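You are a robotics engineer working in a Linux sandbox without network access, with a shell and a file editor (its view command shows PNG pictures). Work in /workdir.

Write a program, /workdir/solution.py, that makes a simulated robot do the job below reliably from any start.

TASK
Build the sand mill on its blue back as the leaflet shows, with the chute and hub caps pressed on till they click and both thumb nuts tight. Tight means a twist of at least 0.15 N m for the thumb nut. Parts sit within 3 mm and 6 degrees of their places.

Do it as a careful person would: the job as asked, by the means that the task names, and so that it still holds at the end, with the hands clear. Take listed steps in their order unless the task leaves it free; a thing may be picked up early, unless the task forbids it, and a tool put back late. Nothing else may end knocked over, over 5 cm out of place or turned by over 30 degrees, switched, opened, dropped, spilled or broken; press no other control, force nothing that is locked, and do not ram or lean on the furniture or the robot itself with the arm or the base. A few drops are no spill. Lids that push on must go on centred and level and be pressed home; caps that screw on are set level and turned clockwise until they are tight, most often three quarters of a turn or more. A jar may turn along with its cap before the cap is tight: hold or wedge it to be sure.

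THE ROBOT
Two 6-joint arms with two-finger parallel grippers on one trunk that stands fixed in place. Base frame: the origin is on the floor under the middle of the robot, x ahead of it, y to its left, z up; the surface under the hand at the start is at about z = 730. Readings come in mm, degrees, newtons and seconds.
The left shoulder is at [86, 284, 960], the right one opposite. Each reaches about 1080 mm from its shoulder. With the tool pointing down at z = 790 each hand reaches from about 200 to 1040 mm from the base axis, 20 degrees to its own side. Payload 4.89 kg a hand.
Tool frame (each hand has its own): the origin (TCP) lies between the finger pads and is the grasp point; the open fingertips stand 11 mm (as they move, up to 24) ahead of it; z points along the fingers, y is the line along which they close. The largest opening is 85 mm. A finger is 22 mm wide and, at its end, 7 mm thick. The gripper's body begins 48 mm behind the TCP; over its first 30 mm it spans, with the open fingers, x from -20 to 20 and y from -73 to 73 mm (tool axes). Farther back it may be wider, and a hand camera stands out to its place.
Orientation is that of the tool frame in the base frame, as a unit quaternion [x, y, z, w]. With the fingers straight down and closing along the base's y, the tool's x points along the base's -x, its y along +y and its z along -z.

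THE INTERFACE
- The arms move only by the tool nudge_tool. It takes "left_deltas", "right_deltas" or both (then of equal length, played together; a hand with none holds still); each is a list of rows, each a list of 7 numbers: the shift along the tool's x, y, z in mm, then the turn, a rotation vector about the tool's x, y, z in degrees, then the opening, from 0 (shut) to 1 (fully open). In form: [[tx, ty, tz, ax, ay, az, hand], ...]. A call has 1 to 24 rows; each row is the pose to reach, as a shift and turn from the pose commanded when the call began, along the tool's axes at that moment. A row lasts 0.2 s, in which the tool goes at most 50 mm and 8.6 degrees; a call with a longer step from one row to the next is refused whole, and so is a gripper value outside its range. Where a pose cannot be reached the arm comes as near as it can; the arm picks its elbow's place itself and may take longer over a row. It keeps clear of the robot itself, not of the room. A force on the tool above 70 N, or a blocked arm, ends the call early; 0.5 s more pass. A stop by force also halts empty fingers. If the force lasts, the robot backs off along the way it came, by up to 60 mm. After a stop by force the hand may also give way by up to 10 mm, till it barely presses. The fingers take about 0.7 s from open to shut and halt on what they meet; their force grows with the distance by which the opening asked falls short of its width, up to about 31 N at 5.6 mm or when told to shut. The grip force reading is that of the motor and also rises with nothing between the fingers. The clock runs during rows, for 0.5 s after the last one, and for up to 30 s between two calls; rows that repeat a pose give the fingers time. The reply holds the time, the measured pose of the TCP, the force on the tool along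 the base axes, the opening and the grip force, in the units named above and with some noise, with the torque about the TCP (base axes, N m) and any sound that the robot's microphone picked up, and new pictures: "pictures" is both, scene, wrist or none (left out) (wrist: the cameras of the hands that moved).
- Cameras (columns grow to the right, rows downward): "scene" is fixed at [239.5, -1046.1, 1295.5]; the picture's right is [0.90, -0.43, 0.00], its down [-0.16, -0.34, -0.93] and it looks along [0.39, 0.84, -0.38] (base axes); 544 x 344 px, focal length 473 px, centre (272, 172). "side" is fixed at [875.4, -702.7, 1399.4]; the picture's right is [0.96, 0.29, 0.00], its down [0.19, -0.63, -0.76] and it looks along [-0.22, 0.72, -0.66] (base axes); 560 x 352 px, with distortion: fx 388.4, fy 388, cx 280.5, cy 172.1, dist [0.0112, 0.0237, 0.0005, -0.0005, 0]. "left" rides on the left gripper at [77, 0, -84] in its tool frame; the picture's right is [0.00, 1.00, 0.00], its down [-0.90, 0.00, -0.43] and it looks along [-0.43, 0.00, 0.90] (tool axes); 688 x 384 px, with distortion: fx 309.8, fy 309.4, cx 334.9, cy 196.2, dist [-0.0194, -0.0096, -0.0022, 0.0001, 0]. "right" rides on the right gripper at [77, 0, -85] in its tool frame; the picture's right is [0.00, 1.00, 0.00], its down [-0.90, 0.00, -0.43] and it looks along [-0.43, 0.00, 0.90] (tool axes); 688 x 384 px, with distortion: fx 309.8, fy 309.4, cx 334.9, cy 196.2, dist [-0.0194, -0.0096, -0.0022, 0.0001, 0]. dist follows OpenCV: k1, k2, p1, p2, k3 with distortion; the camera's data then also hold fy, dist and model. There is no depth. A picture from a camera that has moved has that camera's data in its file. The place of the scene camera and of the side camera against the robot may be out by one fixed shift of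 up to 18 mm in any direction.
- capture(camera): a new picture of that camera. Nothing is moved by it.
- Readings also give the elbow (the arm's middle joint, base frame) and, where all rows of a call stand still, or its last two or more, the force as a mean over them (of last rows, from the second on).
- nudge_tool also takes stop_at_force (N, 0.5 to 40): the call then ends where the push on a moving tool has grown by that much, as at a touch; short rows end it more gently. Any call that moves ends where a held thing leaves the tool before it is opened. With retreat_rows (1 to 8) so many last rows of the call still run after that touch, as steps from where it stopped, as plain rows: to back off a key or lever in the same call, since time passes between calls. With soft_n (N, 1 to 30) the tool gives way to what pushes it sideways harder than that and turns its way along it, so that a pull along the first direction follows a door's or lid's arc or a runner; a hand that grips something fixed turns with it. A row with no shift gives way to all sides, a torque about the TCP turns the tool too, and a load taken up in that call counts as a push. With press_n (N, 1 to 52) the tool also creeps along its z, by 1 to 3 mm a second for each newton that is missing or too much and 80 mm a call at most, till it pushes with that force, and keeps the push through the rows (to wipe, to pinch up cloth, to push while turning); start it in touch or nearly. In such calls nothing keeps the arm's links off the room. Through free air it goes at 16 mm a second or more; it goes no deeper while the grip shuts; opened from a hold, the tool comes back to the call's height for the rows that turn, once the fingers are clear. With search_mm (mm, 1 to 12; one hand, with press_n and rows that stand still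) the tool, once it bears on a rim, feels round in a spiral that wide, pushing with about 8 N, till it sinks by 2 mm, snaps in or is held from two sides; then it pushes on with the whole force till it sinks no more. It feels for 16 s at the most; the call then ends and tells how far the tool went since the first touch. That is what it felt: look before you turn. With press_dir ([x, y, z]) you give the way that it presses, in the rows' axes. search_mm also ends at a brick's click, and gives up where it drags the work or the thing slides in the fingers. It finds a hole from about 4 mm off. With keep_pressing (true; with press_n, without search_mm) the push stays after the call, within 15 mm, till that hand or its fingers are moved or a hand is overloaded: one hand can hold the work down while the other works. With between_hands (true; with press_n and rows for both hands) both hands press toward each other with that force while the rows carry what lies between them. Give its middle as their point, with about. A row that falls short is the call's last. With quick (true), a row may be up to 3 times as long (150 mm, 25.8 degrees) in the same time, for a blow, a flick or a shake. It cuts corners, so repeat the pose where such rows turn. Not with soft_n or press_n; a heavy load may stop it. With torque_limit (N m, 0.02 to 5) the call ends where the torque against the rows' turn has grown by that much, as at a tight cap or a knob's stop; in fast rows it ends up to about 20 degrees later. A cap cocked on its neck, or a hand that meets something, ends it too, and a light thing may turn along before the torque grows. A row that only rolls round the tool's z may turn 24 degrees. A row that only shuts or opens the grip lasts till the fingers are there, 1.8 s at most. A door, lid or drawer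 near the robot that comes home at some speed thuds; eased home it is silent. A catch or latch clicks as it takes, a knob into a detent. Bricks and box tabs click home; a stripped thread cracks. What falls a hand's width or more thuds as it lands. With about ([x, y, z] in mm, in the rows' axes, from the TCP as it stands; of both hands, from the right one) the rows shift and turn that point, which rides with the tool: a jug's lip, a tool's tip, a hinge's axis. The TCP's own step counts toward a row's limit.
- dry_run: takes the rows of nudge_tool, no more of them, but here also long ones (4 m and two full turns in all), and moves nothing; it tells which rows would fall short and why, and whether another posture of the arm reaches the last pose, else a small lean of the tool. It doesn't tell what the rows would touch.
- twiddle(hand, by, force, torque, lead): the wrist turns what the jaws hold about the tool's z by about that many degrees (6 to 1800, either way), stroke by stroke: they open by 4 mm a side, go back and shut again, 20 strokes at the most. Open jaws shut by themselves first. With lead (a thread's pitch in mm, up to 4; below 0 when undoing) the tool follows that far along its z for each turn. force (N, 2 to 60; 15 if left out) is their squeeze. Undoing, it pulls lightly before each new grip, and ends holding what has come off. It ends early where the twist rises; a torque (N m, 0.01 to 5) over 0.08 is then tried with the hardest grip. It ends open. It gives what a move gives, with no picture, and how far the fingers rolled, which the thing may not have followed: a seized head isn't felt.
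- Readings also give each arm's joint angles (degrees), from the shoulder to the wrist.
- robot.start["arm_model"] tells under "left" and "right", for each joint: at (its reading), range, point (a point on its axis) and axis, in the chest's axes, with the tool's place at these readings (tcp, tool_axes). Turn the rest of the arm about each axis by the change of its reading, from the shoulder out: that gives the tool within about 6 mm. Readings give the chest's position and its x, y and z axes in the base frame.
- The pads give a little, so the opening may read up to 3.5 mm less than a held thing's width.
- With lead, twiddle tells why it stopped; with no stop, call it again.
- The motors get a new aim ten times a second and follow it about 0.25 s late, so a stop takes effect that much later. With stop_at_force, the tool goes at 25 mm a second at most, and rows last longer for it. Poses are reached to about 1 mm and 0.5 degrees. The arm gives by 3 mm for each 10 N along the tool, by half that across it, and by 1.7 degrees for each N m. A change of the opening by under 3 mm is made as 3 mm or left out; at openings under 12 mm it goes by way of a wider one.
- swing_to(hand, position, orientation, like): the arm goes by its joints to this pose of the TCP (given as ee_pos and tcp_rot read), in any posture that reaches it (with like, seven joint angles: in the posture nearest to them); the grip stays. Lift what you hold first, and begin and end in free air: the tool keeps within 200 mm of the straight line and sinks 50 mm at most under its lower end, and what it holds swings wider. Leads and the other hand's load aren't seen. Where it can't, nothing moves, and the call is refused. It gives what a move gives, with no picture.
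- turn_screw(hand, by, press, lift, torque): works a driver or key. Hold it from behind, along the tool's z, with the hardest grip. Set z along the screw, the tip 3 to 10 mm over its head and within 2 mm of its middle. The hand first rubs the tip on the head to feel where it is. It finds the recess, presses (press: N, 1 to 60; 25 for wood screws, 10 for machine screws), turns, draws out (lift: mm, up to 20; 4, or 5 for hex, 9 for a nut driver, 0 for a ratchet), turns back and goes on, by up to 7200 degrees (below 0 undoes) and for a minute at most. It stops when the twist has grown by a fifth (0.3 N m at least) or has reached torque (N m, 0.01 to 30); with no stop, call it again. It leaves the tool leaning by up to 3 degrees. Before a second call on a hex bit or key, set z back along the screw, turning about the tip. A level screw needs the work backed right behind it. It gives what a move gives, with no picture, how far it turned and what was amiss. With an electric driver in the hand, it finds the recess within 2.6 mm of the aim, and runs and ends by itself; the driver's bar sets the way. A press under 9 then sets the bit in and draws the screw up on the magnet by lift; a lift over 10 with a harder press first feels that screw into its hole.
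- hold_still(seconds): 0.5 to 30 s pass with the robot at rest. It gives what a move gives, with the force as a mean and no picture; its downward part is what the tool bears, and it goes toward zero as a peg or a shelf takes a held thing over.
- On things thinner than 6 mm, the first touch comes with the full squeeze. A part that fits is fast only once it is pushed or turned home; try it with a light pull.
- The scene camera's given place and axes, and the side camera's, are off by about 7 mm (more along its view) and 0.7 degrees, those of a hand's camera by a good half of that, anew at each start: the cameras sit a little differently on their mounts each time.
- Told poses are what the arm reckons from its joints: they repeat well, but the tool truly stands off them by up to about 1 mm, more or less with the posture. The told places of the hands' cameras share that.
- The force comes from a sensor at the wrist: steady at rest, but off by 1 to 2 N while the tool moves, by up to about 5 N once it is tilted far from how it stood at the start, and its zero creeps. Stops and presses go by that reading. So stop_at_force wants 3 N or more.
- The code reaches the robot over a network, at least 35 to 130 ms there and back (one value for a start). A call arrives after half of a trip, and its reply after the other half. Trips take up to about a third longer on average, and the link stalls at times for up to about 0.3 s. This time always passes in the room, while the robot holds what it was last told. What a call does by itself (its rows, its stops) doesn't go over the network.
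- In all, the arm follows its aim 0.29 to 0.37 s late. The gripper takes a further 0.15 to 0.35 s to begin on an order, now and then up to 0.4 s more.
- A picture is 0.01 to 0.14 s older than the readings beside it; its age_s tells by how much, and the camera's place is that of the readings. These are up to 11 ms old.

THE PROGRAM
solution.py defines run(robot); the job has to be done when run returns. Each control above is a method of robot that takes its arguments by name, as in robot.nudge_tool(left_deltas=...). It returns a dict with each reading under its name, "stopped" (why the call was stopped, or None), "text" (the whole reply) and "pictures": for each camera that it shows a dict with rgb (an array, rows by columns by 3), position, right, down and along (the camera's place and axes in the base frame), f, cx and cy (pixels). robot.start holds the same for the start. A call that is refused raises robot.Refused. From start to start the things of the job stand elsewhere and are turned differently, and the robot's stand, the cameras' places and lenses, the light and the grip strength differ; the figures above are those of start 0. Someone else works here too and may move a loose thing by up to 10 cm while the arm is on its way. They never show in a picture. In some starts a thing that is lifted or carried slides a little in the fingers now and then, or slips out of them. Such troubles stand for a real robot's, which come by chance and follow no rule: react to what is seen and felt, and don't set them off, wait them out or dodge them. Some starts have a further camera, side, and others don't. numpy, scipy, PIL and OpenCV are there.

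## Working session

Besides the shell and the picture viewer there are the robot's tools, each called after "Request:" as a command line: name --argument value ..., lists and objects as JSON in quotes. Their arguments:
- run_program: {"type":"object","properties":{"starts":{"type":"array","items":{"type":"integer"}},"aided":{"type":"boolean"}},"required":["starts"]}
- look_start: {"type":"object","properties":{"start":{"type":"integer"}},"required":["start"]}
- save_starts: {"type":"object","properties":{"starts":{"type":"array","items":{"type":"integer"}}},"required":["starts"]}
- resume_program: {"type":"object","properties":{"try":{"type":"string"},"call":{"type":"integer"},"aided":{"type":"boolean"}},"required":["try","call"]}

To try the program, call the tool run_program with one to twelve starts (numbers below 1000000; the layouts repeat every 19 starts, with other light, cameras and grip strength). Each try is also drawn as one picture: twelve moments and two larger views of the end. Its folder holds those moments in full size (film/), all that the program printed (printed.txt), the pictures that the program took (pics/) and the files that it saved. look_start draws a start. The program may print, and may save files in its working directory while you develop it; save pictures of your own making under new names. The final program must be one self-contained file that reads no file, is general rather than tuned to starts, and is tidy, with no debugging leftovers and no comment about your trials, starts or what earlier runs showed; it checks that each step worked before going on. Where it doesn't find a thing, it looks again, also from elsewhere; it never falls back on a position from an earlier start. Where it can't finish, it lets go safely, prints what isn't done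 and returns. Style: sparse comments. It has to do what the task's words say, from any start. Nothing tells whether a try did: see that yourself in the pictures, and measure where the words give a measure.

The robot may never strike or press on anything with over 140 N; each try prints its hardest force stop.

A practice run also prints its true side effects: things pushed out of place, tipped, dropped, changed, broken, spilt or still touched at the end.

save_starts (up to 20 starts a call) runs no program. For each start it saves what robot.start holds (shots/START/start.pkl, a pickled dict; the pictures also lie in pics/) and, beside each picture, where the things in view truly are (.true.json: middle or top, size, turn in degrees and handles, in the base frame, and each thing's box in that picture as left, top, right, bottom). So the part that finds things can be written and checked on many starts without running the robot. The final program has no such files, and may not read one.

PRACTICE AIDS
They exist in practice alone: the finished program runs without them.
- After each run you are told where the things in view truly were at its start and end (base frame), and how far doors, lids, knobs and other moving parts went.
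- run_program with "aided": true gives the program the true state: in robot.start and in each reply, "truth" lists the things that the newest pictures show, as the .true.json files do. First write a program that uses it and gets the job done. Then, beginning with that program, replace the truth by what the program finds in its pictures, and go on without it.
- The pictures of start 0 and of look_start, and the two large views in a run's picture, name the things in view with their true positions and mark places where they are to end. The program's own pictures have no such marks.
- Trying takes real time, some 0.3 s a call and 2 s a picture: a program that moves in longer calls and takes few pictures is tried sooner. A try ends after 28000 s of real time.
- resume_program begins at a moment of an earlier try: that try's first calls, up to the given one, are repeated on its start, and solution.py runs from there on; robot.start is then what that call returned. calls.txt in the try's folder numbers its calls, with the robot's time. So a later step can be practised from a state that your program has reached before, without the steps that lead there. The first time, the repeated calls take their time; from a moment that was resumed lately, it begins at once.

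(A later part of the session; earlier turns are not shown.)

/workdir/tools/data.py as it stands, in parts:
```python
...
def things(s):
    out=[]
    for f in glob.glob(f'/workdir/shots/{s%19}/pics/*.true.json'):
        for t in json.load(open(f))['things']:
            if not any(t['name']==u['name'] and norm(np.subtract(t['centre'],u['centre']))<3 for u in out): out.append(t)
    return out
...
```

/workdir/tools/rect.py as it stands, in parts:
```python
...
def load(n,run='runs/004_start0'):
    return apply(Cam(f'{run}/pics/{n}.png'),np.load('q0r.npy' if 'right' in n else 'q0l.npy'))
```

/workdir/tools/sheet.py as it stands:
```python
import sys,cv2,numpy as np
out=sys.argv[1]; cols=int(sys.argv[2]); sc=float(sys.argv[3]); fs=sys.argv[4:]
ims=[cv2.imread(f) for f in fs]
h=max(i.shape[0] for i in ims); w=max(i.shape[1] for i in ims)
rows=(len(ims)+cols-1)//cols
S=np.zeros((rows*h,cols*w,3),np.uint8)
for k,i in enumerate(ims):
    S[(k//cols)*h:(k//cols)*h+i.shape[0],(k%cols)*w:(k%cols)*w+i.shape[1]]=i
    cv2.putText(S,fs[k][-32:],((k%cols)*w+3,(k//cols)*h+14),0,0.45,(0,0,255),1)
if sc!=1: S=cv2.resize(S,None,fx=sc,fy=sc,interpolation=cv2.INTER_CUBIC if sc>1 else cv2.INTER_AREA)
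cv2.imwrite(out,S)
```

```bash
cd /workdir; cat src/50_arm.py src/60_bench.py src/70_plan.py
```

```text
# Moving.

OVERHEAD = TABLE + 85
GIVE = .52  # mm that the arm yields for each newton


class Chain:
    """An arm's kinematics, from the model that the robot gives."""

    def __init__(self, model, chest):
        self.real = [i for i, axis in enumerate(model['axis']) if any(axis)]
        self.zero = np.array(model['at'])[self.real]
        self.range = np.array(model['range'])[self.real]
        self.points = carry(chest, np.array(model['point'])[self.real])
        self.axes = unit(np.array(model['axis'])[self.real] @ chest[:3, :3].T)
        self.tool = chest @ frame(model['tcp'], Rotation.from_matrix(np.array(model['tool_axes']).T).as_matrix())
        self.base = self.points[0]

    def forward(self, q):
        """The tool's pose, and each joint's place and axis."""
        turns = Rotation.from_rotvec(self.axes * (q - self.zero)[:, None], degrees=True).as_matrix()
        T, points, axes = np.eye(4), [], []
        for R, point, axis in zip(turns, self.points, self.axes):
            points.append(T[:3, :3] @ point + T[:3, 3])
            axes.append(T[:3, :3] @ axis)
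            T = T @ frame(point - R @ point, R)
        return T @ self.tool, np.array(points), np.array(axes)

    def solve(self, goal, seed=None):
        """Joint angles for a pose in the arm's usual posture, or None."""
        q = (self.zero if seed is None else seed).copy()
        for _ in range(40):
            T, points, axes = self.forward(q)
            sense = np.sign(axes[-1] @ T[:3, 2])
            E = T[:3, :3].T @ goal[:3, :3]
            roll = np.degrees(np.arctan2(E[1, 0] - E[0, 1], E[0, 0] + E[1, 1]))
            if abs(roll) > 20:
                q[-1] += sense * roll
                continue
            error = np.r_[goal[:3, 3] - T[:3, 3], 300 * T[:3, :3] @ Rotation.from_matrix(E).as_rotvec()]
            if norm(error) < .5:
                q[-1] = wrap(q[-1])
                return q if ((q > self.range[:, 0] + 3) & (q < self.range[:, 1] - 3)).all() else None
            J = np.r_[np.cross(axes, T[:3, 3] - points).T, 300 * axes.T]
            step = np.degrees(np.linalg.solve(J.T @ J + 30 * np.eye(len(q)), J.T @ error))
            if abs(step).max() < .02:
                break
            q += step / max(1, abs(step).max() / 25)
            q[2] = max(q[2], 3)
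        return None


class Arm:
    def __init__(self, link, hand):
        self.link, self.hand = link, hand
        start = link.reply
        chest = frame(start['chest position'], np.array(start['chest axes']).T)
        self.chain = Chain(start['arm_model'][hand], chest)
        self.order = min(self.opening, 85) / 85
        self.mount = inv(self.pose) @ Picture(start['pictures'][hand]).told
        self.sense = np.sign(self.chain.axes[-1] @ self.chain.tool[:3, 2])
        self.aim, self.evidence, self.sunk = self.pose, 1, 0.
        self.held, self.calibrated, self.parked, self.station = None, False, False, self.pose

    def reading(self, name):
        return self.link.reply[f'{self.hand}_{name}']

    @property
    def pose(self):
        return frame(self.reading('ee_pos'), Rotation.from_quat(self.reading('tcp_rot')).as_matrix())

    @property
    def opening(self):
        return self.reading('gripper_width')

    @property
    def joints(self):
        return np.array(self.reading('joint angles'))[self.chain.real]

    @property
    def force(self):
        return np.array(self.link.reply.get(f'{self.hand}_mean force', self.reading('contact_force')))

    def play(self, poses, **options):
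        steps = [inv(self.aim) @ pose for pose in poses]
        rows = [[*map(float, untwist(step)), float(self.order)] for step in steps]
        reply = self.link.call('nudge_tool', **{f'{self.hand}_deltas': rows}, **options)
        self.track(poses[-1], reply['stopped'])
        return reply['stopped']

    def track(self, goal, lost):
        """Keeps an estimate of the commanded pose, round which the measured one scatters."""
        way, error = norm(untwist(inv(self.aim) @ goal)), untwist(inv(goal) @ self.pose)
        if lost or norm(error[:3]) > 1.6 or norm(error[3:]) > .9:
            self.aim, self.evidence = self.pose, 1
        elif way > .5:
            self.evidence = 1 + 1 / (1 / self.evidence + (way / 150) ** 2)
            self.aim = goal @ twist(error / self.evidence)
        else:
            self.aim = goal

    def line(self, start, goal, stride=40., roll=0.):
        """Poses along a straight way, rolling the wrist in the given sense."""
        rest = untwist(inv(start) @ goal @ turn(z=-roll))
        n = int(max(norm(rest[:3]) / stride, (norm(rest[3:]) + abs(roll)) / 8)) + 1
        return [start @ twist(rest * i / n) @ turn(z=roll * i / n) for i in range(1, n + 1)]

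    def follow(self, poses, rest=1, pictures='none', **options):
        """Goes through the poses; returns why it was stopped, or None."""
        while len(poses) > 21:
            batch, poses = poses[:21], poses[21:]
            stopped = self.play(batch, **options)
            if stopped:
                return stopped
        return self.play(poses + poses[-1:] * rest, pictures=pictures, **options)

    def move(self, goal, stride=40., **options):
        q = self.chain.solve(goal, self.joints)
        roll = 0. if q is None else self.sense * (q[-1] - self.joints[-1])
        return self.follow(self.line(self.aim, goal, stride, roll), **options)

    def roll(self, angle, step=23.5, **options):
        n = int(abs(angle) / step) + 1
        return self.follow([self.aim @ turn(z=angle * i / n) for i in range(1, n + 1)], **options)

    def press(self, force, angle=0., step=23.5, rest=4, **options):
        """Pushes straight down; the commanded pose then lies deeper than the tool, by the arm's give."""
        before, joint = self.aim, self.joints[-1]
        stopped = self.roll(angle, step, rest=rest, press_n=force, press_dir=list(-before[2, :3]), **options)
        self.sunk = GIVE * max(self.force[2], 0)
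        rolled = self.sense * (self.joints[-1] - joint) if stopped else angle
        self.aim = shift(z=self.pose[2, 3] - self.sunk - before[2, 3]) @ before @ turn(z=rolled)
        return stopped

    def ease(self):
        self.move(shift(z=self.sunk) @ self.aim, 4)
        self.sunk = 0.

    def grip(self, opening):
        self.order = float(np.clip(opening / 85, 0, 1))
        self.play([self.aim] * 3)

    def look(self):
        reply = self.link.reply
        shot = reply['pictures'].pop(self.hand, None)
        if shot is None:
            shot = self.link.robot.capture(camera=self.hand)['pictures'][self.hand]
        picture = Picture(shot, self.hand, self.pose, self.opening)
        picture.mount = self.mount
        picture.own = [Body(fingers(self.opening), np.eye(4), self.hand)]
        return picture

    def distance(self, point):
        return norm(point[..., :2] - self.chain.base[:2])

    def facing(self, point):
        return bearing(point[:2] - self.chain.base[:2])

    def reaches(self, pose, bend=16):
        """Whether the arm gets there with its elbow still bent that far."""
        q = self.chain.solve(pose) if self.distance(pose[:3, 3]) < 1100 else None
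        return q is not None and q[2] > bend

    def viewpoint(self, target, distance, heading=0, lean=0):
        """A pose with the target on the camera's axis; the hand leans out as far as it has to."""
        for more in range(0, 41, 8):
            T = turn(z=self.facing(target)) @ turn(y=-lean - more) @ turn(z=heading) @ DOWN
            camera = T @ self.mount
            far = max(distance, (OVERHEAD + 30 - target[2] + camera[2, 3]) / -camera[2, 2])
            T[:3, 3] = target - carry(camera, [0, 0, far])
            if self.reaches(T, 25):
                return T
        return None


class Link:
    """The robot and its newest readings."""

    def __init__(self, robot):
        self.robot, self.reply = robot, dict(robot.start, pictures=dict(robot.start['pictures']))
        self.heard = ''

    def call(self, name, **arguments):
        reply = getattr(self.robot, name)(**arguments)
        self.reply = dict(reply, pictures=dict(reply.get('pictures') or {}))
        self.heard += str(reply.get('heard') or '')
        return self.reply



# What is known of the table and the things on it.

class Bench:
    def __init__(self, back):
        self.back, self.things, self.views = back, [back], []

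    def loose(self, kind, colour=None):
        return [t for t in self.things
                if t.kind == kind and colour in (None, t.colour) and t.seat is None and not t.hand]

    @property
    def scenery(self):
        return [t for t in self.things if t.kind != 'tray']

    def floor(self, point):
        for thing in [self.back] + self.loose('tray'):
            if thing.shape.solids[0].gap(at_height(carry(inv(thing.pose), [point])[:, :2], 2))[0] < 0:
                return TABLE + (PLATE if thing is self.back else TRAY_FLOOR)
        return TABLE

    def ride(self):
        for thing in self.things:
            if thing.seat is not None:
                thing.pose = self.back.pose @ thing.seat

    def skins(self, skip=None):
        return np.vstack([carry(t.pose, t.shape.skin) for t in self.things if t is not skip and not t.hand])

    def room(self, tool, opening, skins):
        """How far the hand at that pose stays from the things and, counted threefold, from the floor."""
        hand = whole_hand(opening)
        points = carry(inv(tool), skins)
        points = points[((points > hand.low - 10) & (points < hand.high + 10)).all(1)]
        corners = carry(tool, hand.corners)
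        lowest = corners[corners[:, 2].argmin()]
        return min(hand.gap(points).min(initial=10), 3 * (lowest[2] - self.floor(lowest)))

    def missing(self):
        """The kinds and colours of parts that are neither built in nor known to lie somewhere."""
        known = [('axle' if t.kind == 'stand' else t.kind, t.colour) for t in self.things]
        wanted = [step[:2] for step in STEPS]
        return [part for part in dict.fromkeys(wanted) if known.count(part) < wanted.count(part)]

    def forget(self, thing):
        self.things = [t for t in self.things if t is not thing]

    def add(self, found, least, most):
        for score, thing in found:
            same = [t for t in self.things if (t.kind, t.colour) == (thing.kind, thing.colour)]
            taken = any(norm(t.centre[:2] - thing.centre[:2]) < min(t.shape.size, thing.shape.size) * .8
                        for t in self.things if not t.hand and t is not self.back
                        and (t.kind == 'tray') == (thing.kind == 'tray'))
            if score > least and len(same) < most and not taken:
                self.things.append(thing)

    def check(self, pictures):
        """Follows loose things that have shifted a little, and forgets those that are gone."""
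        for thing in list(self.things):
            if not thing.colour or thing.seat is not None or thing.hand or thing.kind in ('back', 'leaflet'):
                continue
            showing = [p for p in pictures if in_view(p, thing)]
            if showing and likeness(showing, thing) < (.8 if thing.kind == 'tray' else .55):
                before = thing.pose
                if best_pose(showing, thing, [before], self.scenery) < sure(thing.colour):
                    thing.pose = before
                    self.forget(thing)
                if thing.kind == 'tray' and (thing not in self.things or norm(before - thing.pose)[:2].max() > 6):
                    for stand in self.loose('stand'):
                        if norm(stand.pose[:2, 3] - before[:2, 3]) < thing.shape.size:
                            self.forget(stand)

    def take_stock(self, pictures):
        self.check(pictures)
        if not self.loose('leaflet'):
            leaflet, outward = Thing('leaflet', 'grey'), bearing(self.back.centre)
            poses = [flat(*self.back.pose[:3, 3], outward + yaw) @ shift(far, aside) @ turn(y=27)
                     for yaw in (-20, 0, 20) for far in range(130, 400, 30) for aside in (-100, 0, 100)]
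            self.add([(best_pose(pictures, leaflet, poses, [self.back]), leaflet)], 1, 1)
        if len(self.loose('tray')) < 2:
            self.add(seek(pictures, 'tray', 'grey', lambda point: TABLE, self.scenery), .95, 2)
        for kind, colour in self.missing():
            count = [step[:2] for step in STEPS].count((kind, colour))
            if colour:
                self.add(seek(pictures, kind, colour, self.bed if kind == 'bar' else self.floor, self.scenery),
                         sure(colour), count)
            for tray in self.loose('tray') * (kind == 'axle'):
                self.add(seek_stands(pictures, tray, self.scenery), 0, count - sum(t.kind == kind for t in self.things))

    def bed(self, point):
        """The height of the cross bar, which has rails on its tray."""
        floor = self.floor(point)
        return floor + RAILS * (floor == TABLE + TRAY_FLOOR)

    def open_ground(self, skip=None, cell=5):
        """A function that tells how far points on the table are from its edge, and from the nearest thing."""
        corner = self.back.pose[:2, 3] - 450
        xy = corner + cell * np.stack(np.meshgrid(*[np.arange(900 // cell)] * 2, indexing='ij'), -1)
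        points = at_height(xy.reshape(-1, 2), TABLE)
        wood, other = np.zeros((2, *xy.shape[:2]))
        for picture in self.views:
            seen = carry(inv(picture.camera), points).reshape(*xy.shape[:2], 3)
            uv = picture.project(seen)
            valid = picture.inside(uv) & (seen[..., 2] > 50)
            shown, open_view = (picture.sample(m.astype(np.float32), uv) * valid for m in colours(picture, 'wood'))
            wood, other = wood + shown, other + open_view - shown
        table, taken = (wood > .5) & (wood > 2 * other), np.zeros(wood.shape, bool)
        for thing in self.things:
            if not thing.hand and thing.seat is None and thing.kind != 'leaflet':
                low, high = thing.shape.low, thing.shape.high
                local = carry(inv(thing.pose), at_height(points[:, :2], thing.centre[2]))
                gap = (abs(local - (low + high) / 2) - (high - low) / 2).max(1).reshape(wood.shape)
                table |= gap < 12
                taken |= (gap < cell / 2) & (thing is not skip)
        table = cv2.morphologyEx(table.astype(np.uint8), cv2.MORPH_CLOSE, np.ones((5, 5)))
        fields = np.stack([cell * cv2.distanceTransform(m.astype(np.uint8), cv2.DIST_L2, 5) for m in (table, ~taken)])

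        def gaps(points):
            index = np.clip(np.round((points[..., :2] - corner) / cell).astype(int), 0, len(table) - 1)
            return fields[:, index[..., 0], index[..., 1]]
        return gaps


def in_view(picture, thing):
    _, shown, whole, _, _ = overlap(picture, thing)
    uv = picture.pixels(carry(thing.pose, thing.shape.corners))
    return shown > .5 * whole > 60 and picture.inside(uv).mean() > .7


def sure(colour):
    return .75 if colour == 'white' else .97


# Planning.

def overhead(tool, *carried):
    """The pose raised so far that the hand and what it carries pass over everything."""
    points = [whole_hand(30).corners] + [carry(pose, shape.corners) for shape, pose in carried]
    return shift(z=max(0, OVERHEAD - carry(tool, np.vstack(points))[:, 2].min())) @ tool


def awkwardness(arm, tool):
    heading = wrap(yaw_of(tool @ inv(DOWN)) - arm.facing(tool[:3, 3]))
    return tilt_of(tool @ DOWN) / 6 + abs(heading) / 70


def tightness(bench, arm, part, tool, grip, skins):
    """What it costs to have the hand there with the part; infinite where it cannot be."""
    room = bench.room(tool, HOLDS[part.kind].opening, skins)
    if room < .8 or not arm.reaches(tool) or not arm.reaches(overhead(tool, (part.shape, inv(grip)))):
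        return np.inf
    return 25 / min(room, 7) - 25 / 7


def cheapest(choices, extra, bound=np.inf):
    """The least total of a known cost and a further one, which is worked out only where it can matter."""
    best = bound, None
    for cost, choice in sorted(choices, key=lambda c: c[0]):
        if cost >= best[0]:
            break
        more, result = extra(choice, best[0] - cost)
        if cost + more < best[0]:
            best = cost + more, result
    return best


def plan_grip(bench, arm, part, goals):
    """The cost, and the hand's pose for taking the part, its grip on it and the goal that suits that grip."""
    skins = bench.skins(part)

    def placing(grip, bound):
        tools = [(goal, goal @ grip) for goal in goals]
        return cheapest([(awkwardness(arm, tool), (goal, tool)) for goal, tool in tools if tool[2, 2] < -.45],
                        lambda choice, _: (tightness(bench, arm, part, choice[1], grip, skins), choice[0]), bound)

    def taking(choice, bound):
        tool, grip = choice
        cost = tightness(bench, arm, part, tool, grip, skins)
        more, goal = placing(grip, bound - cost) if cost < bound else (0, None)
        return (np.inf, None) if goal is None else (cost + more, (tool, grip, goal))

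    choices = []
    for cost, grip in HOLDS[part.kind].grips:
        tip = shift(z=fingertip(HOLDS[part.kind].width))
        for askew in (0, 6, -6)[:1 if part.kind in PERIOD else 3]:
            tool = part.pose @ grip @ tip @ turn(x=askew) @ inv(tip)
            if tool[2, 2] < -.65 and abs(tool[2, 1]) < .2:
                choices.append((cost + abs(askew) + awkwardness(arm, tool), (tool, grip)))
    return cheapest(choices, taking, 45)


def seatings(back, kind, seat):
    return [back.pose @ seat @ turn(z=yaw) for yaw in range(0, 360, 15 if kind in PERIOD else 360)]


def spread_out(poses, points):
    """Points of the back at each of the poses (x, y, yaw)."""
    c, s = np.cos(np.radians(poses[:, 2:])), np.sin(np.radians(poses[:, 2:]))
    x, y = np.array(points, float)[:, :2].T
    return np.stack([poses[:, :1] + c * x - s * y, poses[:, 1:2] + s * x + c * y], -1)


def strain(bench, arms, poses):
    """How far beyond easy reach the seats lie, for the arms that get at their parts."""
    total = np.zeros(len(poses))
    for kind, colour, seat in STEPS:
        seats = spread_out(poses, [carry(seat, HOLDS[kind].grips[0][1][:3, 3])])[:, 0]
        leans = kind in ('axle', 'wheel', 'cap')
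        worst = np.zeros(len(poses))
        for part in bench.loose('stand' if kind == 'axle' else kind, colour):
            nearest = min(arm.distance(part.centre) for arm in arms)
            able = [arm for arm in arms if arm.distance(part.centre) <= max(nearest, 880)]
            worst = np.maximum(worst, np.min([arm.distance(seats) for arm in able], 0) - 870)
        total += worst * (.15 if leans else 2 if kind == 'nut' else 1)
    return total


def plan_site(bench, arms):
    """Where to slide the back so that the arms reach all its seats, or None if it may stay."""
    here = np.r_[bench.back.pose[:2, 3], yaw_of(bench.back.pose)]
    moves = np.array(list(itertools.product(range(-240, 241, 12), range(-180, 181, 12), range(-100, 101, 10))))
    gaps = bench.open_ground(bench.back)
    plate = bench.back.shape.solids[0]
    outline = np.vstack([plate.outline, plate.rim(16)[0]])
    edge, things = gaps(spread_out(here[None], outline)).min(-1)[:, 0]
    staying = strain(bench, arms, here[None])[0] + 3 * max(0, 25 - edge)
    costs = strain(bench, arms, here + moves) + 8 + norm(moves[:, :2]) / 25 + abs(moves[:, 2]) / 12
    best = staying, None
    for i in np.argsort(costs):
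        if costs[i] >= best[0]:
            break
        last = gaps(spread_out(here + moves[i:i + 1], outline)).min(-1)[:, 0]
        cost = costs[i] + 1.5 * max(0, 35 - last[0]) + max(0, 30 - last[1])
        if last.min() >= 12 and cost < best[0]:
            way = gaps(spread_out(here + np.linspace(0, 1, 25)[1:, None] * moves[i], outline)).min((1, 2))
            if way[0] >= min(edge, 10) and way[1] >= min(things, 12):
                best = cost, flat(*(here + moves[i])[:2], TABLE, (here + moves[i])[2])
    return best[1]
```

```bash
cd /workdir; cat tools/exp3.py tools/data.py tools/logger.py tools/mk.sh /tmp/g.py; cat tools/m6.py
```

```text
import time,traceback,pickle,os
def run(robot):
    robot=Logged(robot); t=time.time()
    try: main(robot)
    except Exception: traceback.print_exc()
    finally: robot.save(); print('real',time.time()-t)
def draw(p,traces,name,s=2):
    im=cv2.resize(p.rgb[...,::-1],None,fx=s,fy=s,interpolation=cv2.INTER_CUBIC)
    for t in traces:
        if not len(t.uv) or t.picture is not p: continue
        uv=p.project(carry(p.sees(t.body),t.points))
        for u,h in zip((uv+.5)*s-.5,t.hits()): cv2.circle(im,tuple(np.round(u*16).astype(int)),10,(0,255,0) if h else (0,0,255),-1,cv2.LINE_AA,4)
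    cv2.imwrite(name+'.jpg',im)
OFF={'sand mill back':('back',0,0),'cross bar':('bar',10,9),'sand chute':('chute',-3.3,8.2),'sand hopper':('hopper',0,-9),'mill foot':('foot',0,3.5),'thumb nut':('nut',0,0),'hub cap':('cap',0,0),'steel axle':('axle',0,0),'wheel':('wheel',0,0)}
def truth(T):
    out=[]
    for t in T:
        k=OFF.get(t['name'],OFF['wheel'] if 'wheel' in t['name'] else None)
        if k:
            b=Body(SHAPES[k[0]],flat(*t['centre'][:2],t['foot_top_z'][0]+(k[0]=='bar'),t['yaw'])@shift(k[1],k[2])); b.kind=k[0]; b.name=t['name']; out.append(b)
    return out
def short(arm):
    r=arm.link.reply; h=arm.hand
    base=('time','left_','right_','chest','left j','right j','stops so')
    extra=' | '.join(l[:150] for l in r['text'].split('\n') if not l.startswith(base))
    return f"t{r['time']} {r[h+'_ee_pos']} F{r[h+'_contact_force']} T{r[h+'_torque']} w{r[h+'_gripper_width']} g{r[h+'_grip_force']} {extra}"
LEVEL=freedom([4,4,0,0,0,4]); N=[0]
def fit(p,free,scen,steps=NEAR,tag=''):
    old={b:b.pose.copy() for b in free}
    tr=refine([p],free,scen,steps); N[0]+=1
    for b in free: print('  fit',N[0],tag,b.kind,untwist(inv(old[b])@b.pose).round(2),round(support(tr[b]),2),sum(len(t.uv) for t in tr[b]))
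    draw(p,sum(tr.values(),[]),f'f{N[0]:02d}_{tag}')
    return tr
def calib(arm,back,S,heads):
    c=carry(back.pose,[0,0,4])
    arm.move(flat(c[0]-60,c[1],930)@DOWN)
    ps=[arm.look_from(arm.viewpoint(c,d,a,l)) for d,a,l in((260,0,0),(190,heads[0],0),(190,0,20),(190,heads[1],0))]
    m0=arm.mount
    back.pose[2,3]=730
    tr=refine(ps,{back:freedom([5,5,.1,.05,.05,3])},S,((16,8),(12,6))+WIDE,mount=freedom([4,4,10,.5,.5,.5]))
    arm.mount=ps[0].mount; print('calib',untwist(inv(m0)@arm.mount).round(2),untwist(back.pose).round(2),support(tr[back]))
def G(x,y,z,yaw): return flat(x,y,z,yaw)@DOWN
def hand_shape(opening):
    return Shape(fingers(opening).solids+[box(-20,20,-73,73,-78,-48,''),box(-40,40,-45,45,-170,-78,''),box(45,105,-25,25,-115,-58,'')],20)
def clearance(T,opening,S,skip):
    H=hand_shape(opening); best=99
    for b in S:
        if b is skip or b.hand or norm(b.centre[:2]-T[:2,3])>b.shape.size+130: continue
        pts=np.vstack([b.shape.points]+[b.shape.rounded[:,:3]+at_height(b.shape.rounded[:,3:]*d,0) for d in ring(6)])
        best=min(best,H.gap(carry(inv(T)@b.pose,pts)).min())
    return best
def rib(i):
    k=[POSTS[0],*BOSSES,POSTS[1]]; a,b=np.array(k[i]),np.array(k[i+1]); m=(a+b)/2; d=b-a
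    return m[0],m[1],np.degrees(np.arctan2(d[1],d[0]))
ROUND=range(0,360,15)
GR={'axle':[(G(0,0,32,a),6,22) for a in ROUND],
    'chute':[(G(0,4,16,a),15.6,32) for a in (90,-90)],
    'wheel':[(G(0,0,12,101.2+a),51,63) for a in range(0,360,60)],
    'hopper':[(G(0,0,20,a),76,85) for a in (90,-90)],
    'foot':[(G(0,-11.55,22,a),4.7,20) for a in (0,180)],
    'bar':[(G(*rib(i)[:2],-1,rib(i)[2]+a),14.9,30) for i in (1,2) for a in (0,180)],
    'nut':[(G(0,0,3,a),24.5,40) for a in ROUND],
    'cap':[(G(0,0,3,a),22,36) for a in ROUND]}
SYM={'axle':ROUND,'wheel':ROUND,'nut':ROUND,'cap':ROUND}
def plan(arm,part,back,seat,S):
    picks=[]
    for g,w,o in GR[part.kind]:
        T=part.pose@g@shift(z=-fingertip(w)); q=arm.chain.solve(T)
        if q is not None: picks.append((min(clearance(T,o,S,part),6)-abs(wrap(yaw_of(T@inv(DOWN))))/90,g,w,o))
    picks.sort(key=lambda x:-x[0]); best=None
    for s,g,w,o in picks[:1 if part.kind in SYM else 9]:
        for a in SYM.get(part.kind,[0]):
            T=back.pose@seat@turn(z=a)@g@shift(z=-fingertip(w)); q=arm.chain.solve(T)
            if q is None: continue
            v=s+min(clearance(T,o,S,part),6)-abs(wrap(yaw_of(T@inv(DOWN))))/90
            if best is None or v>best[0]: best=(v,g,w,o,seat@turn(z=a))
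    print('PLAN',part.name,round(best[0],1)); return best[1:]
def retruth(arm,part):
    for b in truth(arm.link.reply.get('truth') or []):
        if b.name==part.name and part.kind not in('axle','cap','nut') and norm(b.pose[:2,3]-part.pose[:2,3])>4:
            print('MOVED',part.name); part.pose=b.pose; return True
    if part.kind in('cap','nut'):
        c=[b for b in truth(arm.link.reply.get('truth') or []) if b.name==part.name and b.pose[2,3]<740]
        if c:
            b=min(c,key=lambda b:norm(b.pose[:2,3]-part.pose[:2,3]))
            if norm(b.pose[:2,3]-part.pose[:2,3])>4: print('MOVED',part.name); part.pose=b.pose; return True
def pick(arm,part,back,seat0,S):
    for i in range(2):
        g,width,opening,seat=plan(arm,part,back,seat0,S)
        head=yaw_of(part.pose@g@inv(DOWN))
        p=arm.aim.copy(); p[2,3]=max(p[2,3],880); arm.move(p)
        T=part.pose@g@shift(z=-fingertip(width)); arm.order=1
        v=shift(z=max(70,860-T[2,3]))@T
        p=arm.look_from(v)
        if not retruth(arm,part): break
    fit(p,{part:LEVEL if part.kind!='bar' else freedom([3,3,1,2,2,3])},S,WIDE,'look')
    T=part.pose@g@shift(z=-fingertip(width))
    arm.order=opening/85
    arm.move(shift(z=50)@T,rest=3); arm.move(T,12,rest=2)
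    print('at grasp err',untwist(inv(T)@arm.pose).round(2),short(arm))
    held=inv(arm.pose)@part.pose
    arm.grip(0); print('gripped',short(arm))
    arm.move(shift(z=20)@arm.aim,8)
    p=arm.aim.copy(); p[2,3]=885; arm.move(p); print('lifted',short(arm))
    held[1,3]=(inv(T)@part.pose)[1,3]
    part.pose,part.hand=held,arm.hand
    return seat,opening
def hover(arm,part,back,S,seat,z,n=2):
    for i in range(n):
        goal=back.pose@shift(z=z)@seat@inv(part.pose)
        if i==0 and norm(arm.pose[:2,3]-goal[:2,3])>10:
            g=goal.copy(); g[2,3]=max(g[2,3],885); arm.move(g)
        p=arm.look_from(goal)
        at=inv(part.pose)@shift(z=15)
        if part.kind=='wheel' and i==0:
            P=part.pose; sc=[]
            for a in range(-24,25,6):
                part.pose=P@turn(z=a); tr=refine([p],{part:freedom([.5,.5,.5,.5,.5,4])},[],NEAR[:2]); sc.append((support(tr[part]),a,part.pose))
            _,a,part.pose=max(sc,key=lambda x:x[0]); a=yaw_of(inv(P)@part.pose); seat[:]=seat@turn(z=a); print('  wheel turned',a)
        fit(p,{back:freedom([2,2,0,0,0,1]),part:freedom([1,.5,.5,.5,1.5,1.5],at)},S,NEAR,'hover')
        print('  off',untwist(inv(back.pose@shift(z=z)@seat)@arm.pose@part.pose).round(2))
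def rel(arm,part,back,seat): return untwist(inv(back.pose@seat)@arm.pose@part.pose).round(2)
def lower(arm,part,back,seat,z,force=5,stride=4):
    arm.move(back.pose@shift(z=z)@seat@inv(part.pose),stride,stop_at_force=force)
    print('lowered',rel(arm,part,back,seat),short(arm))
    return rel(arm,part,back,seat)[2]
def insert(arm,part,back,S,seat,z,tol=2.5):
    for k in range(4):
        hover(arm,part,back,S,seat,z,2 if k==0 else 1)
        arm.move(back.pose@shift(z=z-2)@seat@inv(part.pose)); print('  ready',rel(arm,part,back,seat))
        if lower(arm,part,back,seat,-3)<tol: return
    raise RuntimeError('not in')
def press(arm,part,back,seat,n,rows=8):
    arm.press(n,rest=rows); print('pressed',n,rel(arm,part,back,seat),short(arm))
def release(arm,part,opening,back,S,seat):
    if arm.sunk: arm.ease(); print('eased',short(arm))
    part.pose,part.hand=arm.pose@part.pose,None
    arm.grip(opening); print('released',short(arm))
    p=arm.aim.copy(); p[2,3]+=45; arm.move(p,15); arm.order=1; p[2,3]=max(p[2,3],870)
    p=arm.look_from(p)
    fit(p,{back:freedom([2,2,0,0,0,1]),part:freedom([1,1,2,1,1,2])},S,NEAR,'after')
    print('  seat',untwist(inv(back.pose@seat)@part.pose).round(2))
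    for t in arm.link.reply['truth']:
        if t['name']==part.name and norm(np.array(t['centre'])-part.centre)<30: print('  TRUTH',t)
def save(robot,tag,S,arms):
    print('CHECKPOINT',tag,len(robot.log)-1)
    pickle.dump(([(b.kind,b.name,b.pose,b.hand) for b in S],{a.hand:(a.mount,a.order) for a in arms}),open(f'ck_{tag}.pkl','wb'))
def boot(robot,run=None,tag=None):
    if run:
        first=pickle.load(open('/workdir/shots/%s/start.pkl'%run.split('start')[1],'rb'))
        st=robot.start; robot.start=first
    link=Link(robot); L,R=Arm(link,'left'),Arm(link,'right')
    if not run: return link,L,R,truth(robot.start['truth'])
    link.reply=dict(st,pictures={})
    rows,m=pickle.load(open(f'/workdir/runs/{run}/ck_{tag}.pkl','rb')); S=[]
    for k,n,p,h in rows: b=Body(SHAPES[k],p,h); b.kind,b.name=k,n; S.append(b)
    for a in (L,R): a.mount,a.order=m[a.hand]; a.aim=a.pose
    return link,L,R,S
def park(arm):
    p=arm.aim.copy(); p[2,3]=max(p[2,3],900); arm.move(p); arm.move(flat(600,400 if arm.hand=='left' else -400,980)@DOWN)
import sys,pickle,json,glob; sys.path.insert(0,'/workdir'); sys.path.insert(0,'/workdir/tools')
import numpy as np, cv2
np.set_printoptions(suppress=True,linewidth=220,precision=2)
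src=''.join(open(f).read() for f in sorted(glob.glob('/workdir/src/*.py')))
exec(compile(src,'src','exec'))
OFF={'sand mill back':('back',0,0),'cross bar':('bar',10,9),'sand chute':('chute',-3.3,8.2),'sand hopper':('hopper',0,-9),'mill foot':('foot',0,3.5),'thumb nut':('nut',0,0),'hub cap':('cap',0,0),'steel axle':('axle',0,0),'wheel':('wheel',0,0)}
def true_bodies(T):
    out=[]
    for t in T:
        k=OFF.get(t['name'],OFF['wheel'] if 'paddle' in t['name'] else None)
        if k:
            b=Body(SHAPES[k[0]],flat(*t['centre'][:2],t['foot_top_z'][0]+(k[0]=='bar'),t['yaw'])@shift(k[1],k[2])); b.kind=k[0]; b.name=t['name']
            b.label=t['name'].split()[0] if k[0]=='wheel' else k[0]; out.append(b)
    return out
def things(s):
    out=[]
    for f in glob.glob(f'/workdir/shots/{s%19}/pics/*.true.json'):
        for t in json.load(open(f))['things']:
            if not any(t['name']==u['name'] and norm(np.subtract(t['centre'],u['centre']))<3 for u in out): out.append(t)
    return out
def pics_of(replies):
    out=[]; mounts={}
    for o in replies:
        for h,shot in (o.get('pictures') or {}).items():
            if h in HANDS:
                tool=frame(o[h+'_ee_pos'],Rotation.from_quat(o[h+'_tcp_rot']).as_matrix())
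                p=Picture(shot,h,tool,o[h+'_gripper_width']); p.mount=mounts.setdefault(h,inv(tool)@p.told)
                p.own=[Body(fingers(p.opening),np.eye(4),h)]
            else: p=Picture(shot)
            p.name=h; out.append(p)
    return out
def start_pics(s): return pics_of([pickle.load(open(f'/workdir/shots/{s}/start.pkl','rb'))])
def run_pics(run): return pics_of([o for n,k,o in pickle.load(open(f'/workdir/runs/{run}/log.pkl','rb'))])
def draw(p,bodies,s=1):
    im=cv2.resize(p.rgb[...,::-1],None,fx=s,fy=s,interpolation=cv2.INTER_CUBIC)
    for b in bodies:
        t=Trace(p,b,list(bodies)+p.own,2)
        if not len(t.uv): continue
        for u,h in zip((t.uv+.5)*s-.5,t.hits()): cv2.circle(im,tuple(np.round(u*16).astype(int)),8,(0,255,0) if h else (0,0,255),-1,cv2.LINE_AA,4)
    return im
def tile(ims,cols):
    ims=list(ims); ims+=[np.zeros_like(ims[0])]*(-len(ims)%cols)
    return np.vstack([np.hstack(ims[i:i+cols]) for i in range(0,len(ims),cols)])
def calibrated(run):
    s=int(run.split('start')[1]); ps=[p for p in run_pics(run) if p.hand]; B=true_bodies(things(s))
    back=Thing('back','blue',[b for b in B if b.kind=='back'][0].pose)
    for h in HANDS:
        mine=[p for p in ps if p.hand==h]
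        if len(mine)<3: ps=[p for p in ps if p.hand!=h]; continue
        refine(mine[-4:],{back:freedom([5,5,.1,.05,.05,3])},[],((16,8),(12,6))+WIDE,mount=freedom([4,4,10,.5,.5,.5]))
        for p in mine: p.mount=mine[-1].mount
    return ps,B,back
RUNS=['013_start19','013_start20','013_start22','013_start23','013_start26','013_start31']
import pickle as _pk
class Logged:
    def __init__(s,r):
        s._r=r; s.start=r.start; s.Refused=r.Refused; s.log=[('start',{},r.start)]
    def __getattr__(s,n):
        f=getattr(s._r,n)
        def g(*a,**k):
            o=f(*a,**k); s.log.append((n,k,o)); return o
        return g
    def save(s):
        _pk.dump(s.log,open('log.pkl','wb'))
#!/bin/bash
# mk.sh extra files... -> solution.py
cd /workdir; cat src/*.py "$@" > solution.py; python3 -m py_compile solution.py
exec(open('/workdir/tools/data.py').read())
import time
ims=[]
for run in RUNS[int(sys.argv[1])::2]:
    ps,B,back=calibrated(run); t0=time.time()
    class R: start=pickle.load(open(f'/workdir/runs/{run}/log.pkl','rb'))[0][2]
    link=Link(R); arms=[Arm(link,h) for h in HANDS]
    bench=Bench(back); bench.views=ps
    for h in HANDS:
        q=[p for p in ps if p.camera[2,3]>950 and p.hand==h]
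        if q: bench.take_stock(q)
    print(run,'missing',bench.missing(),len(bench.things),round(time.time()-t0,1)); t0=time.time()
    site=plan_site(bench,arms); gaps=bench.open_ground(back)
    f=lambda T:np.r_[T[:2,3],yaw_of(T)]
    print('  site',f(back.pose).round(),strain(bench,arms,f(back.pose)[None]).round(),None if site is None else (f(site).round(),strain(bench,arms,f(site)[None]).round()),round(time.time()-t0,1))
    xy=back.pose[:2,3]-450+2*np.stack(np.meshgrid(np.arange(450),np.arange(450),indexing='ij'),-1); g=gaps(xy)
    im=np.dstack([np.clip(g[0]*4,0,200),np.clip(g.min(0)*4,0,200),np.clip(g[1]*4,0,100)]).astype(np.uint8)
    for T,c in ((back.pose,(255,255,255)),(site,(0,0,255))):
        if T is not None: cv2.polylines(im,[((carry(T,at_height(back.shape.solids[0].outline,0))[:,:2]-xy[0,0])/2)[:,::-1].astype(np.int32)],True,c)
    ims.append(im)
    if site is not None: back.pose=site
    for t in bench.loose('stand'):
        bench.things+=[Thing('axle',None,t.pose),Thing('socket',None,t.pose)]; bench.forget(t)
    out=[]
    for kind,colour,seat in STEPS:
        t0=time.time()
        if not bench.loose(kind,colour): continue
        part=bench.loose(kind,colour)[0]; arm=min(arms,key=lambda a:a.distance(part.centre))
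        cost,plan=plan_grip(bench,arm,part,seatings(back,kind,seat))
        out.append(f"{kind}:{arm.hand[0]}{cost:.0f}/"+('NONE' if plan is None else f"{tilt_of(plan[0]@DOWN):.0f}")+f"({time.time()-t0:.0f}s)")
        part.seat=seat; bench.ride()
    print('  ',*out)
cv2.imwrite(f'/workdir/v/a{sys.argv[1]}.png',tile(ims,3))
def tr(arm):
    o={t['name']:t for t in arm.link.reply['truth'] if t['name']=='sand mill back' or t['name']=='thumb nut' and t['centre'][2]>760}
    return [(k[-4:],t['centre'],t['yaw']) for k,t in o.items()]
def main(robot):
    link,L,R,S=boot(robot,'010_start2','nut'); get=lambda k:[b for b in S if b.kind==k]
    back=get('back')[0]; R.order=1
    new=flat(666,2,730,-11); D=new@inv(back.pose)
    for b in S:
        if b.pose[2,3]>734.5 or b is back: b.pose=D@b.pose
    bar=get('bar')[0]; bar.pose=back.pose@shift(z=46); nut=get('nut')[0]; nut.pose=back.pose@shift(*POSTS[0],51.5)
    for x,y in ((666,395),(669,345),(673,295)):
        b=Body(SHAPES['socket'],flat(x,y,734)); b.kind=b.name='socket'; S.append(b)
    park(R)
    for c,b in zip(get('cap')[:1],BOSSES[:1]):
        seat,o=pick(L,c,back,shift(*b,51.5),S)
        hover(L,c,back,S,seat,14); lower(L,c,back,seat,-3,4,2)
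        for f in (8,14,20,28): press(L,c,back,seat,f,5); print('   mean',L.force, [l for l in link.reply['text'].split('\n') if 'heard' in l],{k:v for k,v in link.reply.items() if 'heard' in k or 'sound' in k})
        release(L,c,o,back,S,seat)
    park(L)
    for F in (0,7,10,13):
        T=flat(*nut.pose[:2,3],730+59+fingertip(26),60)@DOWN
        R.order=40/85; R.move(shift(z=60)@T); p=R.look_from(shift(z=25)@T)
        fit(p,{back:freedom([3,3,0,0,0,3]),nut:freedom([3,3,1,0,0,0])},S,WIDE,'nut'); print(tr(R))
        T=flat(*nut.pose[:2,3],730+59+fingertip(26),60)@DOWN
        R.move(T,8,rest=3,stop_at_force=5); print('open',short(R)); R.grip(0); print('shut',short(R))
        if F: R.press(F,rest=2)
        for i in range(6):
            pic='wrist' if i%2 else 'none'
            if F: R.press(F,5,2.6,rest=2,pictures=pic)
            else: R.roll(5,2.6,rest=2,pictures=pic)
            print('F',F,round(R.joints[-1],1),short(R),tr(R) if i%2 else '')
        if F: R.ease()
        R.grip(40); print('opened',short(R)); R.move(shift(z=40)@R.aim,pictures='wrist'); print(tr(R))
        for b in truth(link.reply['truth']):
            if b.kind=='back':
                D=b.pose@inv(back.pose)
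                for x in S:
                    if x.pose[2,3]>734.5 or x is back: x.pose=D@x.pose
    print(link.reply['text']); print(link.reply.keys())
```

View /workdir/start0/pics/000_side.png

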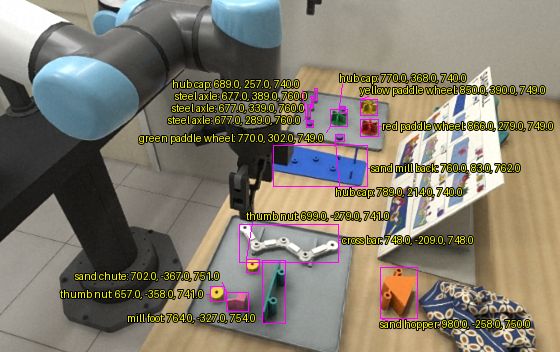

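```bash
cd /workdir; head -c 3200 tab.txt; ls runs; ls runs/013_start19 | head -20; ls shots/0 shots/0/pics
```

```text
START 0 [654.1, 395.2, 1038.0] [725.6, -300.9, 973.9] ['scene', 'right', 'left', 'side'] (384, 688, 3) 309.8 [-0.0, -0.0, 960.1]
    cross bar [748.0, -209.0, 748.0] [67.0, 218.0, 12.0] -88.0 2 [741.0, 755.0] {}
    green paddle wheel [770.0, 302.0, 749.0] [52.0, 52.0, 30.0] -159.0 0 [734.0, 764.0] {}
    hub cap [689.0, 257.0, 740.0] [22.0, 22.0, 12.0] -56.0 0 [734.0, 746.0] {}
    hub cap [770.0, 368.0, 740.0] [22.0, 22.0, 12.0] 41.0 0 [734.0, 746.0] {}
    hub cap [789.0, 214.0, 740.0] [22.0, 22.0, 12.0] 76.0 0 [734.0, 746.0] {}
    mill foot [764.0, -327.0, 754.0] [112.0, 21.0, 41.0] -88.0 0 [734.0, 775.0] {}
    red paddle wheel [866.0, 279.0, 749.0] [52.0, 52.0, 30.0] 28.0 0 [734.0, 764.0] {}
    sand chute [702.0, -367.0, 751.0] [22.0, 33.0, 34.0] -88.0 0 [734.0, 768.0] {}
    sand hopper [980.0, -258.0, 750.0] [76.0, 50.0, 41.0] -105.0 0 [730.0, 771.0] {}
    sand mill back [760.0, 83.0, 762.0] [120.0, 240.0, 64.0] -91.0 0 [730.0, 794.0] {}
    steel axle [677.0, 289.0, 760.0] [6.0, 6.0, 52.0] -90.0 0 [734.0, 786.0] {}
    steel axle [677.0, 339.0, 760.0] [6.0, 6.0, 52.0] -90.0 0 [734.0, 786.0] {}
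    steel axle [677.0, 389.0, 760.0] [6.0, 6.0, 52.0] -90.0 0 [734.0, 786.0] {}
    thumb nut [657.0, -358.0, 741.0] [26.0, 25.0, 15.0] -88.0 0 [734.0, 749.0] {}
    thumb nut [699.0, -279.0, 741.0] [26.0, 25.0, 15.0] -121.0 0 [734.0, 749.0] {}
    yellow paddle wheel [850.0, 390.0, 749.0] [52.0, 52.0, 30.0] -73.0 0 [734.0, 764.0] {}
START 1 [545.0, 274.1, 1031.6] [548.0, -116.7, 1021.9] ['scene', 'right', 'left', 'side'] (384, 688, 3) 309.8 [-0.1, 0.0, 960.1]
    cross bar [761.0, -145.0, 748.0] [67.0, 218.0, 12.0] -73.0 2 [741.0, 755.0] {}
    green paddle wheel [841.0, 365.0, 749.0] [52.0, 52.0, 30.0] -179.0 0 [734.0, 764.0] {}
    hub cap [717.0, 291.0, 740.0] [22.0, 22.0, 12.0] 81.0 0 [734.0, 746.0] {}
    hub cap [766.0, 439.0, 740.0] [22.0, 22.0, 12.0] 136.0 0 [734.0, 746.0] {}
    hub cap [775.0, 262.0, 740.0] [22.0, 22.0, 12.0] -161.0 0 [734.0, 746.0] {}
    mill foot [807.0, -255.0, 754.0] [112.0, 21.0, 41.0] -73.0 0 [734.0, 775.0] {}
    red paddle wheel [843.0, 291.0, 749.0] [52.0, 52.0, 30.0] -90.0 0 [734.0, 764.0] {}
    sand chute [757.0, -310.0, 751.0] [22.0, 33.0, 34.0] -73.0 0 [734.0, 768.0] {}
    sand hopper [883.0, -204.0, 754.0] [76.0, 50.0, 41.0] 113.0 0 [734.0, 775.0] {}
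    sand mill back [732.0, 129.0, 762.0] [120.0, 240.0, 64.0] 73.0 0 [730.0, 794.0] {}
    steel axle [673.0, 341.0, 760.0] [6.0, 6.0, 52.0] -90.0 0 [734.0, 786.0] {}
    steel axle [673.0, 391.0, 760.0] [6.0, 6.0, 52.0] -90.0 0 [734.0, 786.0] {}
    steel axle [673.0, 441.0, 760.0] [6.0, 6.0, 52.0] -90.0 0 [734.0, 786.0] {}
    thumb nut [711.0, -313.0, 741.0] [26.0, 25.0, 15.0] -73.0 0 [734.0, 749.0] {}
    thumb nut [756.0, -224.0, 741.0] [26.0, 25.0, 15.0] 9.0 0 [734.0, 749.0] {}
    yellow paddle wheel [846.0, 441.0, 749.0] [52.0, 52.0, 30.0] -73.0 0 [734.0, 764.0] {}
START 2 [609.6, 254.4, 1032.8] [640.5, -288.6, 992.0] ['scene', 'right', 'left', 'side'] (384, 688, 3) 309.8 [-0.0, -0.0, 960.0]
    cross bar [810.0, -195.0, 748.0] [67.0, 218.0, 12.0] -95.0 2 [741.0, 755.0] {}
    green paddle wheel [758.0, 366.0, 749.0] [52.0, 52.0, 30.0] 168.0 0002_start1
003_start0
004_start0
005_start0
006_start0
007_start1
008_start2
009_start2
010_start2
011_start2
012_start2
013_start19
013_start20
013_start22
013_start23
013_start26
013_start31
014_start2
calls.txt
film
film.png
log.pkl
pics
printed.txt
solution.py
shots/0:
pics
start.pkl

shots/0/pics:
000_left.json
000_left.png
000_left.true.json
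000_right.json
000_right.png
000_right.true.json
000_scene.json
000_scene.png
000_scene.true.json
000_side.json
000_side.png
000_side.true.json
```

```bash
cd /workdir; cat > /tmp/ov.py <<'E'
exec(open('/workdir/tools/data.py').read())
for s in range(19):
    T=things(s); st=pickle.load(open(f'shots/{s}/start.pkl','rb'))
    f=lambda t:f"({t['centre'][0]:.0f},{t['centre'][1]:.0f}{'t' if t['foot_top_z'][0]<731 else ''})"
    g=lambda n:''.join(f(t) for t in T if n in t['name'])
    b=[t for t in T if 'back' in t['name']][0]
    print(s,'L',np.round(st['left_ee_pos']).astype(int),'R',np.round(st['right_ee_pos']).astype(int),'back',f(b),b['yaw'],'| ax',g('axle'),'wh',g('wheel'),'cap',g('cap'),'| bar',g('bar'),'ft',g('foot'),'ch',g('chute'),'hop',g('hopper'),'nut',g('nut'))
print(set(t['name'] for s in range(19) for t in things(s)))
E
python3 /tmp/ov.py; python3 tools/sheet.py v/sc.png 5 0.62 $(for i in 0 1 2 3 4 5 6 7 8 9 10 11 12 13 14 15 16 17 18; do echo shots/$i/pics/000_scene.png; done)
```

```text
0 L [ 654  395 1038] R [ 726 -301  974] back (760,83t) -91.0 | ax (677,389)(677,339)(677,289) wh (866,279)(850,390)(770,302) cap (770,368)(789,214)(689,257) | bar (748,-209) ft (764,-327) ch (702,-367) hop (980,-258t) nut (699,-279)(657,-358)
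1 L [ 545  274 1032] R [ 548 -117 1022] back (732,129t) 73.0 | ax (673,441)(673,391)(673,341) wh (843,291)(846,441)(841,365) cap (766,439)(775,262)(717,291) | bar (761,-145) ft (807,-255) ch (757,-310) hop (883,-204) nut (756,-224)(711,-313)
2 L [ 610  254 1033] R [ 640 -289  992] back (741,20t) 40.0 | ax (666,395)(669,345)(673,295) wh (847,258)(860,425)(758,366) cap (720,436)(706,277)(683,236) | bar (810,-195) ft (810,-314) ch (744,-345) hop (880,-324) nut (755,-279)(700,-330)
3 L [ 204  791 1050] R [ 468   76 1007] back (592,550t) 148.0 | ax (270,682)(305,646)(341,611) wh (517,691)(382,829)(456,752) cap (397,714)(492,651)(402,554) | bar (762,333) ft (861,267) ch (850,194) hop (902,334) nut (615,359t)(813,166)
4 L [553 303 977] R [ 638 -184  972] back (823,50t) 69.0 | ax (723,391)(723,341) wh (985,422t)(896,441)(861,339) cap (881,508t)(783,220t)(739,309) | bar (799,-153) ft (812,-271) ch (748,-309) hop (882,-274)(800,-225t) nut (767,-218)(703,-299)
5 L [286 537 988] R [ 661 -310 1052] back (787,55t) 120.0 | ax (668,391)(668,341)(668,291) wh (874,221)(859,326)(756,330) cap (789,412)(760,212)(699,242) | bar (764,-205) ft (766,-324) ch (700,-357) hop (834,-314) nut (671,-262)(656,-343)
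6 L [ 518  312 1045] R [ 658 -236  988] back (769,95t) 109.0 | ax (673,441)(673,391)(673,341) wh (1003,478t)(854,466)(830,384) cap (649,472)(774,258)(727,332) | bar (751,-143) ft (771,-260) ch (711,-302) hop (842,-259) nut (674,-220)(665,-295)
7 L [361 661 992] R [ 553  -92 1020] back (907,136t) 101.0 | ax (773,491)(773,441)(773,391) wh (1057,454t)(900,506)(908,416) cap (830,390)(888,339)(782,249t) | bar (864,-103) ft (871,-222) ch (806,-257) hop (949,-258) nut (820,19t)(761,-244)
8 L [ 516  383 1050] R [ 549 -116 1040] back (900,147t) 111.0 | ax (773,491)(773,441)(773,391) wh (970,321)(946,491)(840,405) cap (843,486)(912,352)(822,313) | bar (868,-92) ft (878,-210) ch (815,-248) hop (949,-214) nut (770,-176)(770,-236)
9 L [ 596  248 1019] R [ 597 -231 1006] back (749,53t) 66.0 | ax (673,441)(673,391)(673,341) wh (859,287)(863,373)(768,369) cap (659,482)(777,208t)(682,194t) | bar (735,-157) ft (752,-275) ch (690,-315) hop (830,-280) nut (704,-232)(645,-306)
10 L [ 538  156 1027] R [ 592 -280 1046] back (825,-21t) -16.0 | ax (673,341)(673,291)(673,241) wh (825,176)(846,341)(751,273) cap (849,265)(749,160)(690,153) | bar (769,-245) ft (781,-364) ch (718,-402) hop (854,-334) nut (689,-323)(673,-391)
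11 L [ 682  297 1053] R [ 692 -404 1062] back (744,-26t) -133.0 | ax (673,341)(673,291)(673,241) wh (826,231)(773,366)(724,260) cap (890,254)(751,153)(710,150) | bar (768,-242) ft (778,-360) ch (715,-397) hop (948,-342t) nut (670,-326)(670,-386)
12 L [ 684  373 1036] R [ 525 -197 1024] back (919,71t) 69.0 | ax (773,441)(773,391)(773,341) wh (943,291)(928,427)(848,368) cap (838,464)(874,252)(778,201t) | bar (878,-137) ft (871,-257) ch (808,-296) hop (941,-258) nut (817,-219)(763,-287)
13 L [696 301 987] R [ 667 -357  980] back (950,-38t) -7.0 | ax (796,343)(793,293)(789,243) wh (959,198)(955,289)(864,262) cap (809,374)(796,186)(894,145) | bar (868,-241) ft (878,-360) ch (815,-397) hop (924,-481t) nut (770,-326)(770,-386)
14 L [ 600  216 1043] R [ 526 -193  992] back (806,-37t) 109.0 | ax (750,336)(750,286)(749,236) wh (919,184)(855,347)(929,317) cap (755,374)(843,145)(794,198) | bar (820,-242) ft (826,-361) ch (761,-396) hop (908,-399) nut (719,-323)(717,-383)
15 L [ 642  235 1072] R [ 606 -218 1040] back (819,-17t) -139.0 | ax (673,341)(673,291)(673,241) wh (973,252t)(846,341)(761,247) cap (708,317)(753,186)(672,155) | bar (787,-258) ft (773,-376) ch (703,-400) hop (842,-394) nut (719,-311)(662,-380)
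16 L [ 596  276 1054] R [ 661 -226 1036] back (833,56t) -111.0 | ax (723,441)(723,391)(723,341) wh (1038,486t)(896,441)(891,360) cap (754,391)(741,185t)(897,215t) | bar (817,-146) ft (845,-261) ch (787,-308) hop (930,-270) nut (775,-223)(742,-304)
17 L [ 540  271 1016] R [ 655 -163  984] back (862,86t) 84.0 | ax (773,491)(773,441)(773,391) wh (943,341)(972,503)(857,467) cap (813,389)(823,241t)(821,311) | bar (864,-103) ft (878,-221) ch (815,-260) hop (955,-197) nut (813,-176)(770,-251)
18 L [ 597  322 1052] R [ 555 -251 1019] back (799,45t) -58.0 | ax (730,392)(732,342)(734,292) wh (941,244)(895,385)(816,316) cap (725,430)(748,261)(766,212) | bar (818,-192) ft (828,-310) ch (765,-347) hop (899,-314) nut (720,-276)(720,-336)
{'mill foot', 'hub cap', 'sand chute', 'hopper tray', 'sand hopper', 'sand mill back', 'steel axle', 'cross bar', 'red paddle wheel', 'thumb nut', 'green paddle wheel', 'yellow paddle wheel'}
```

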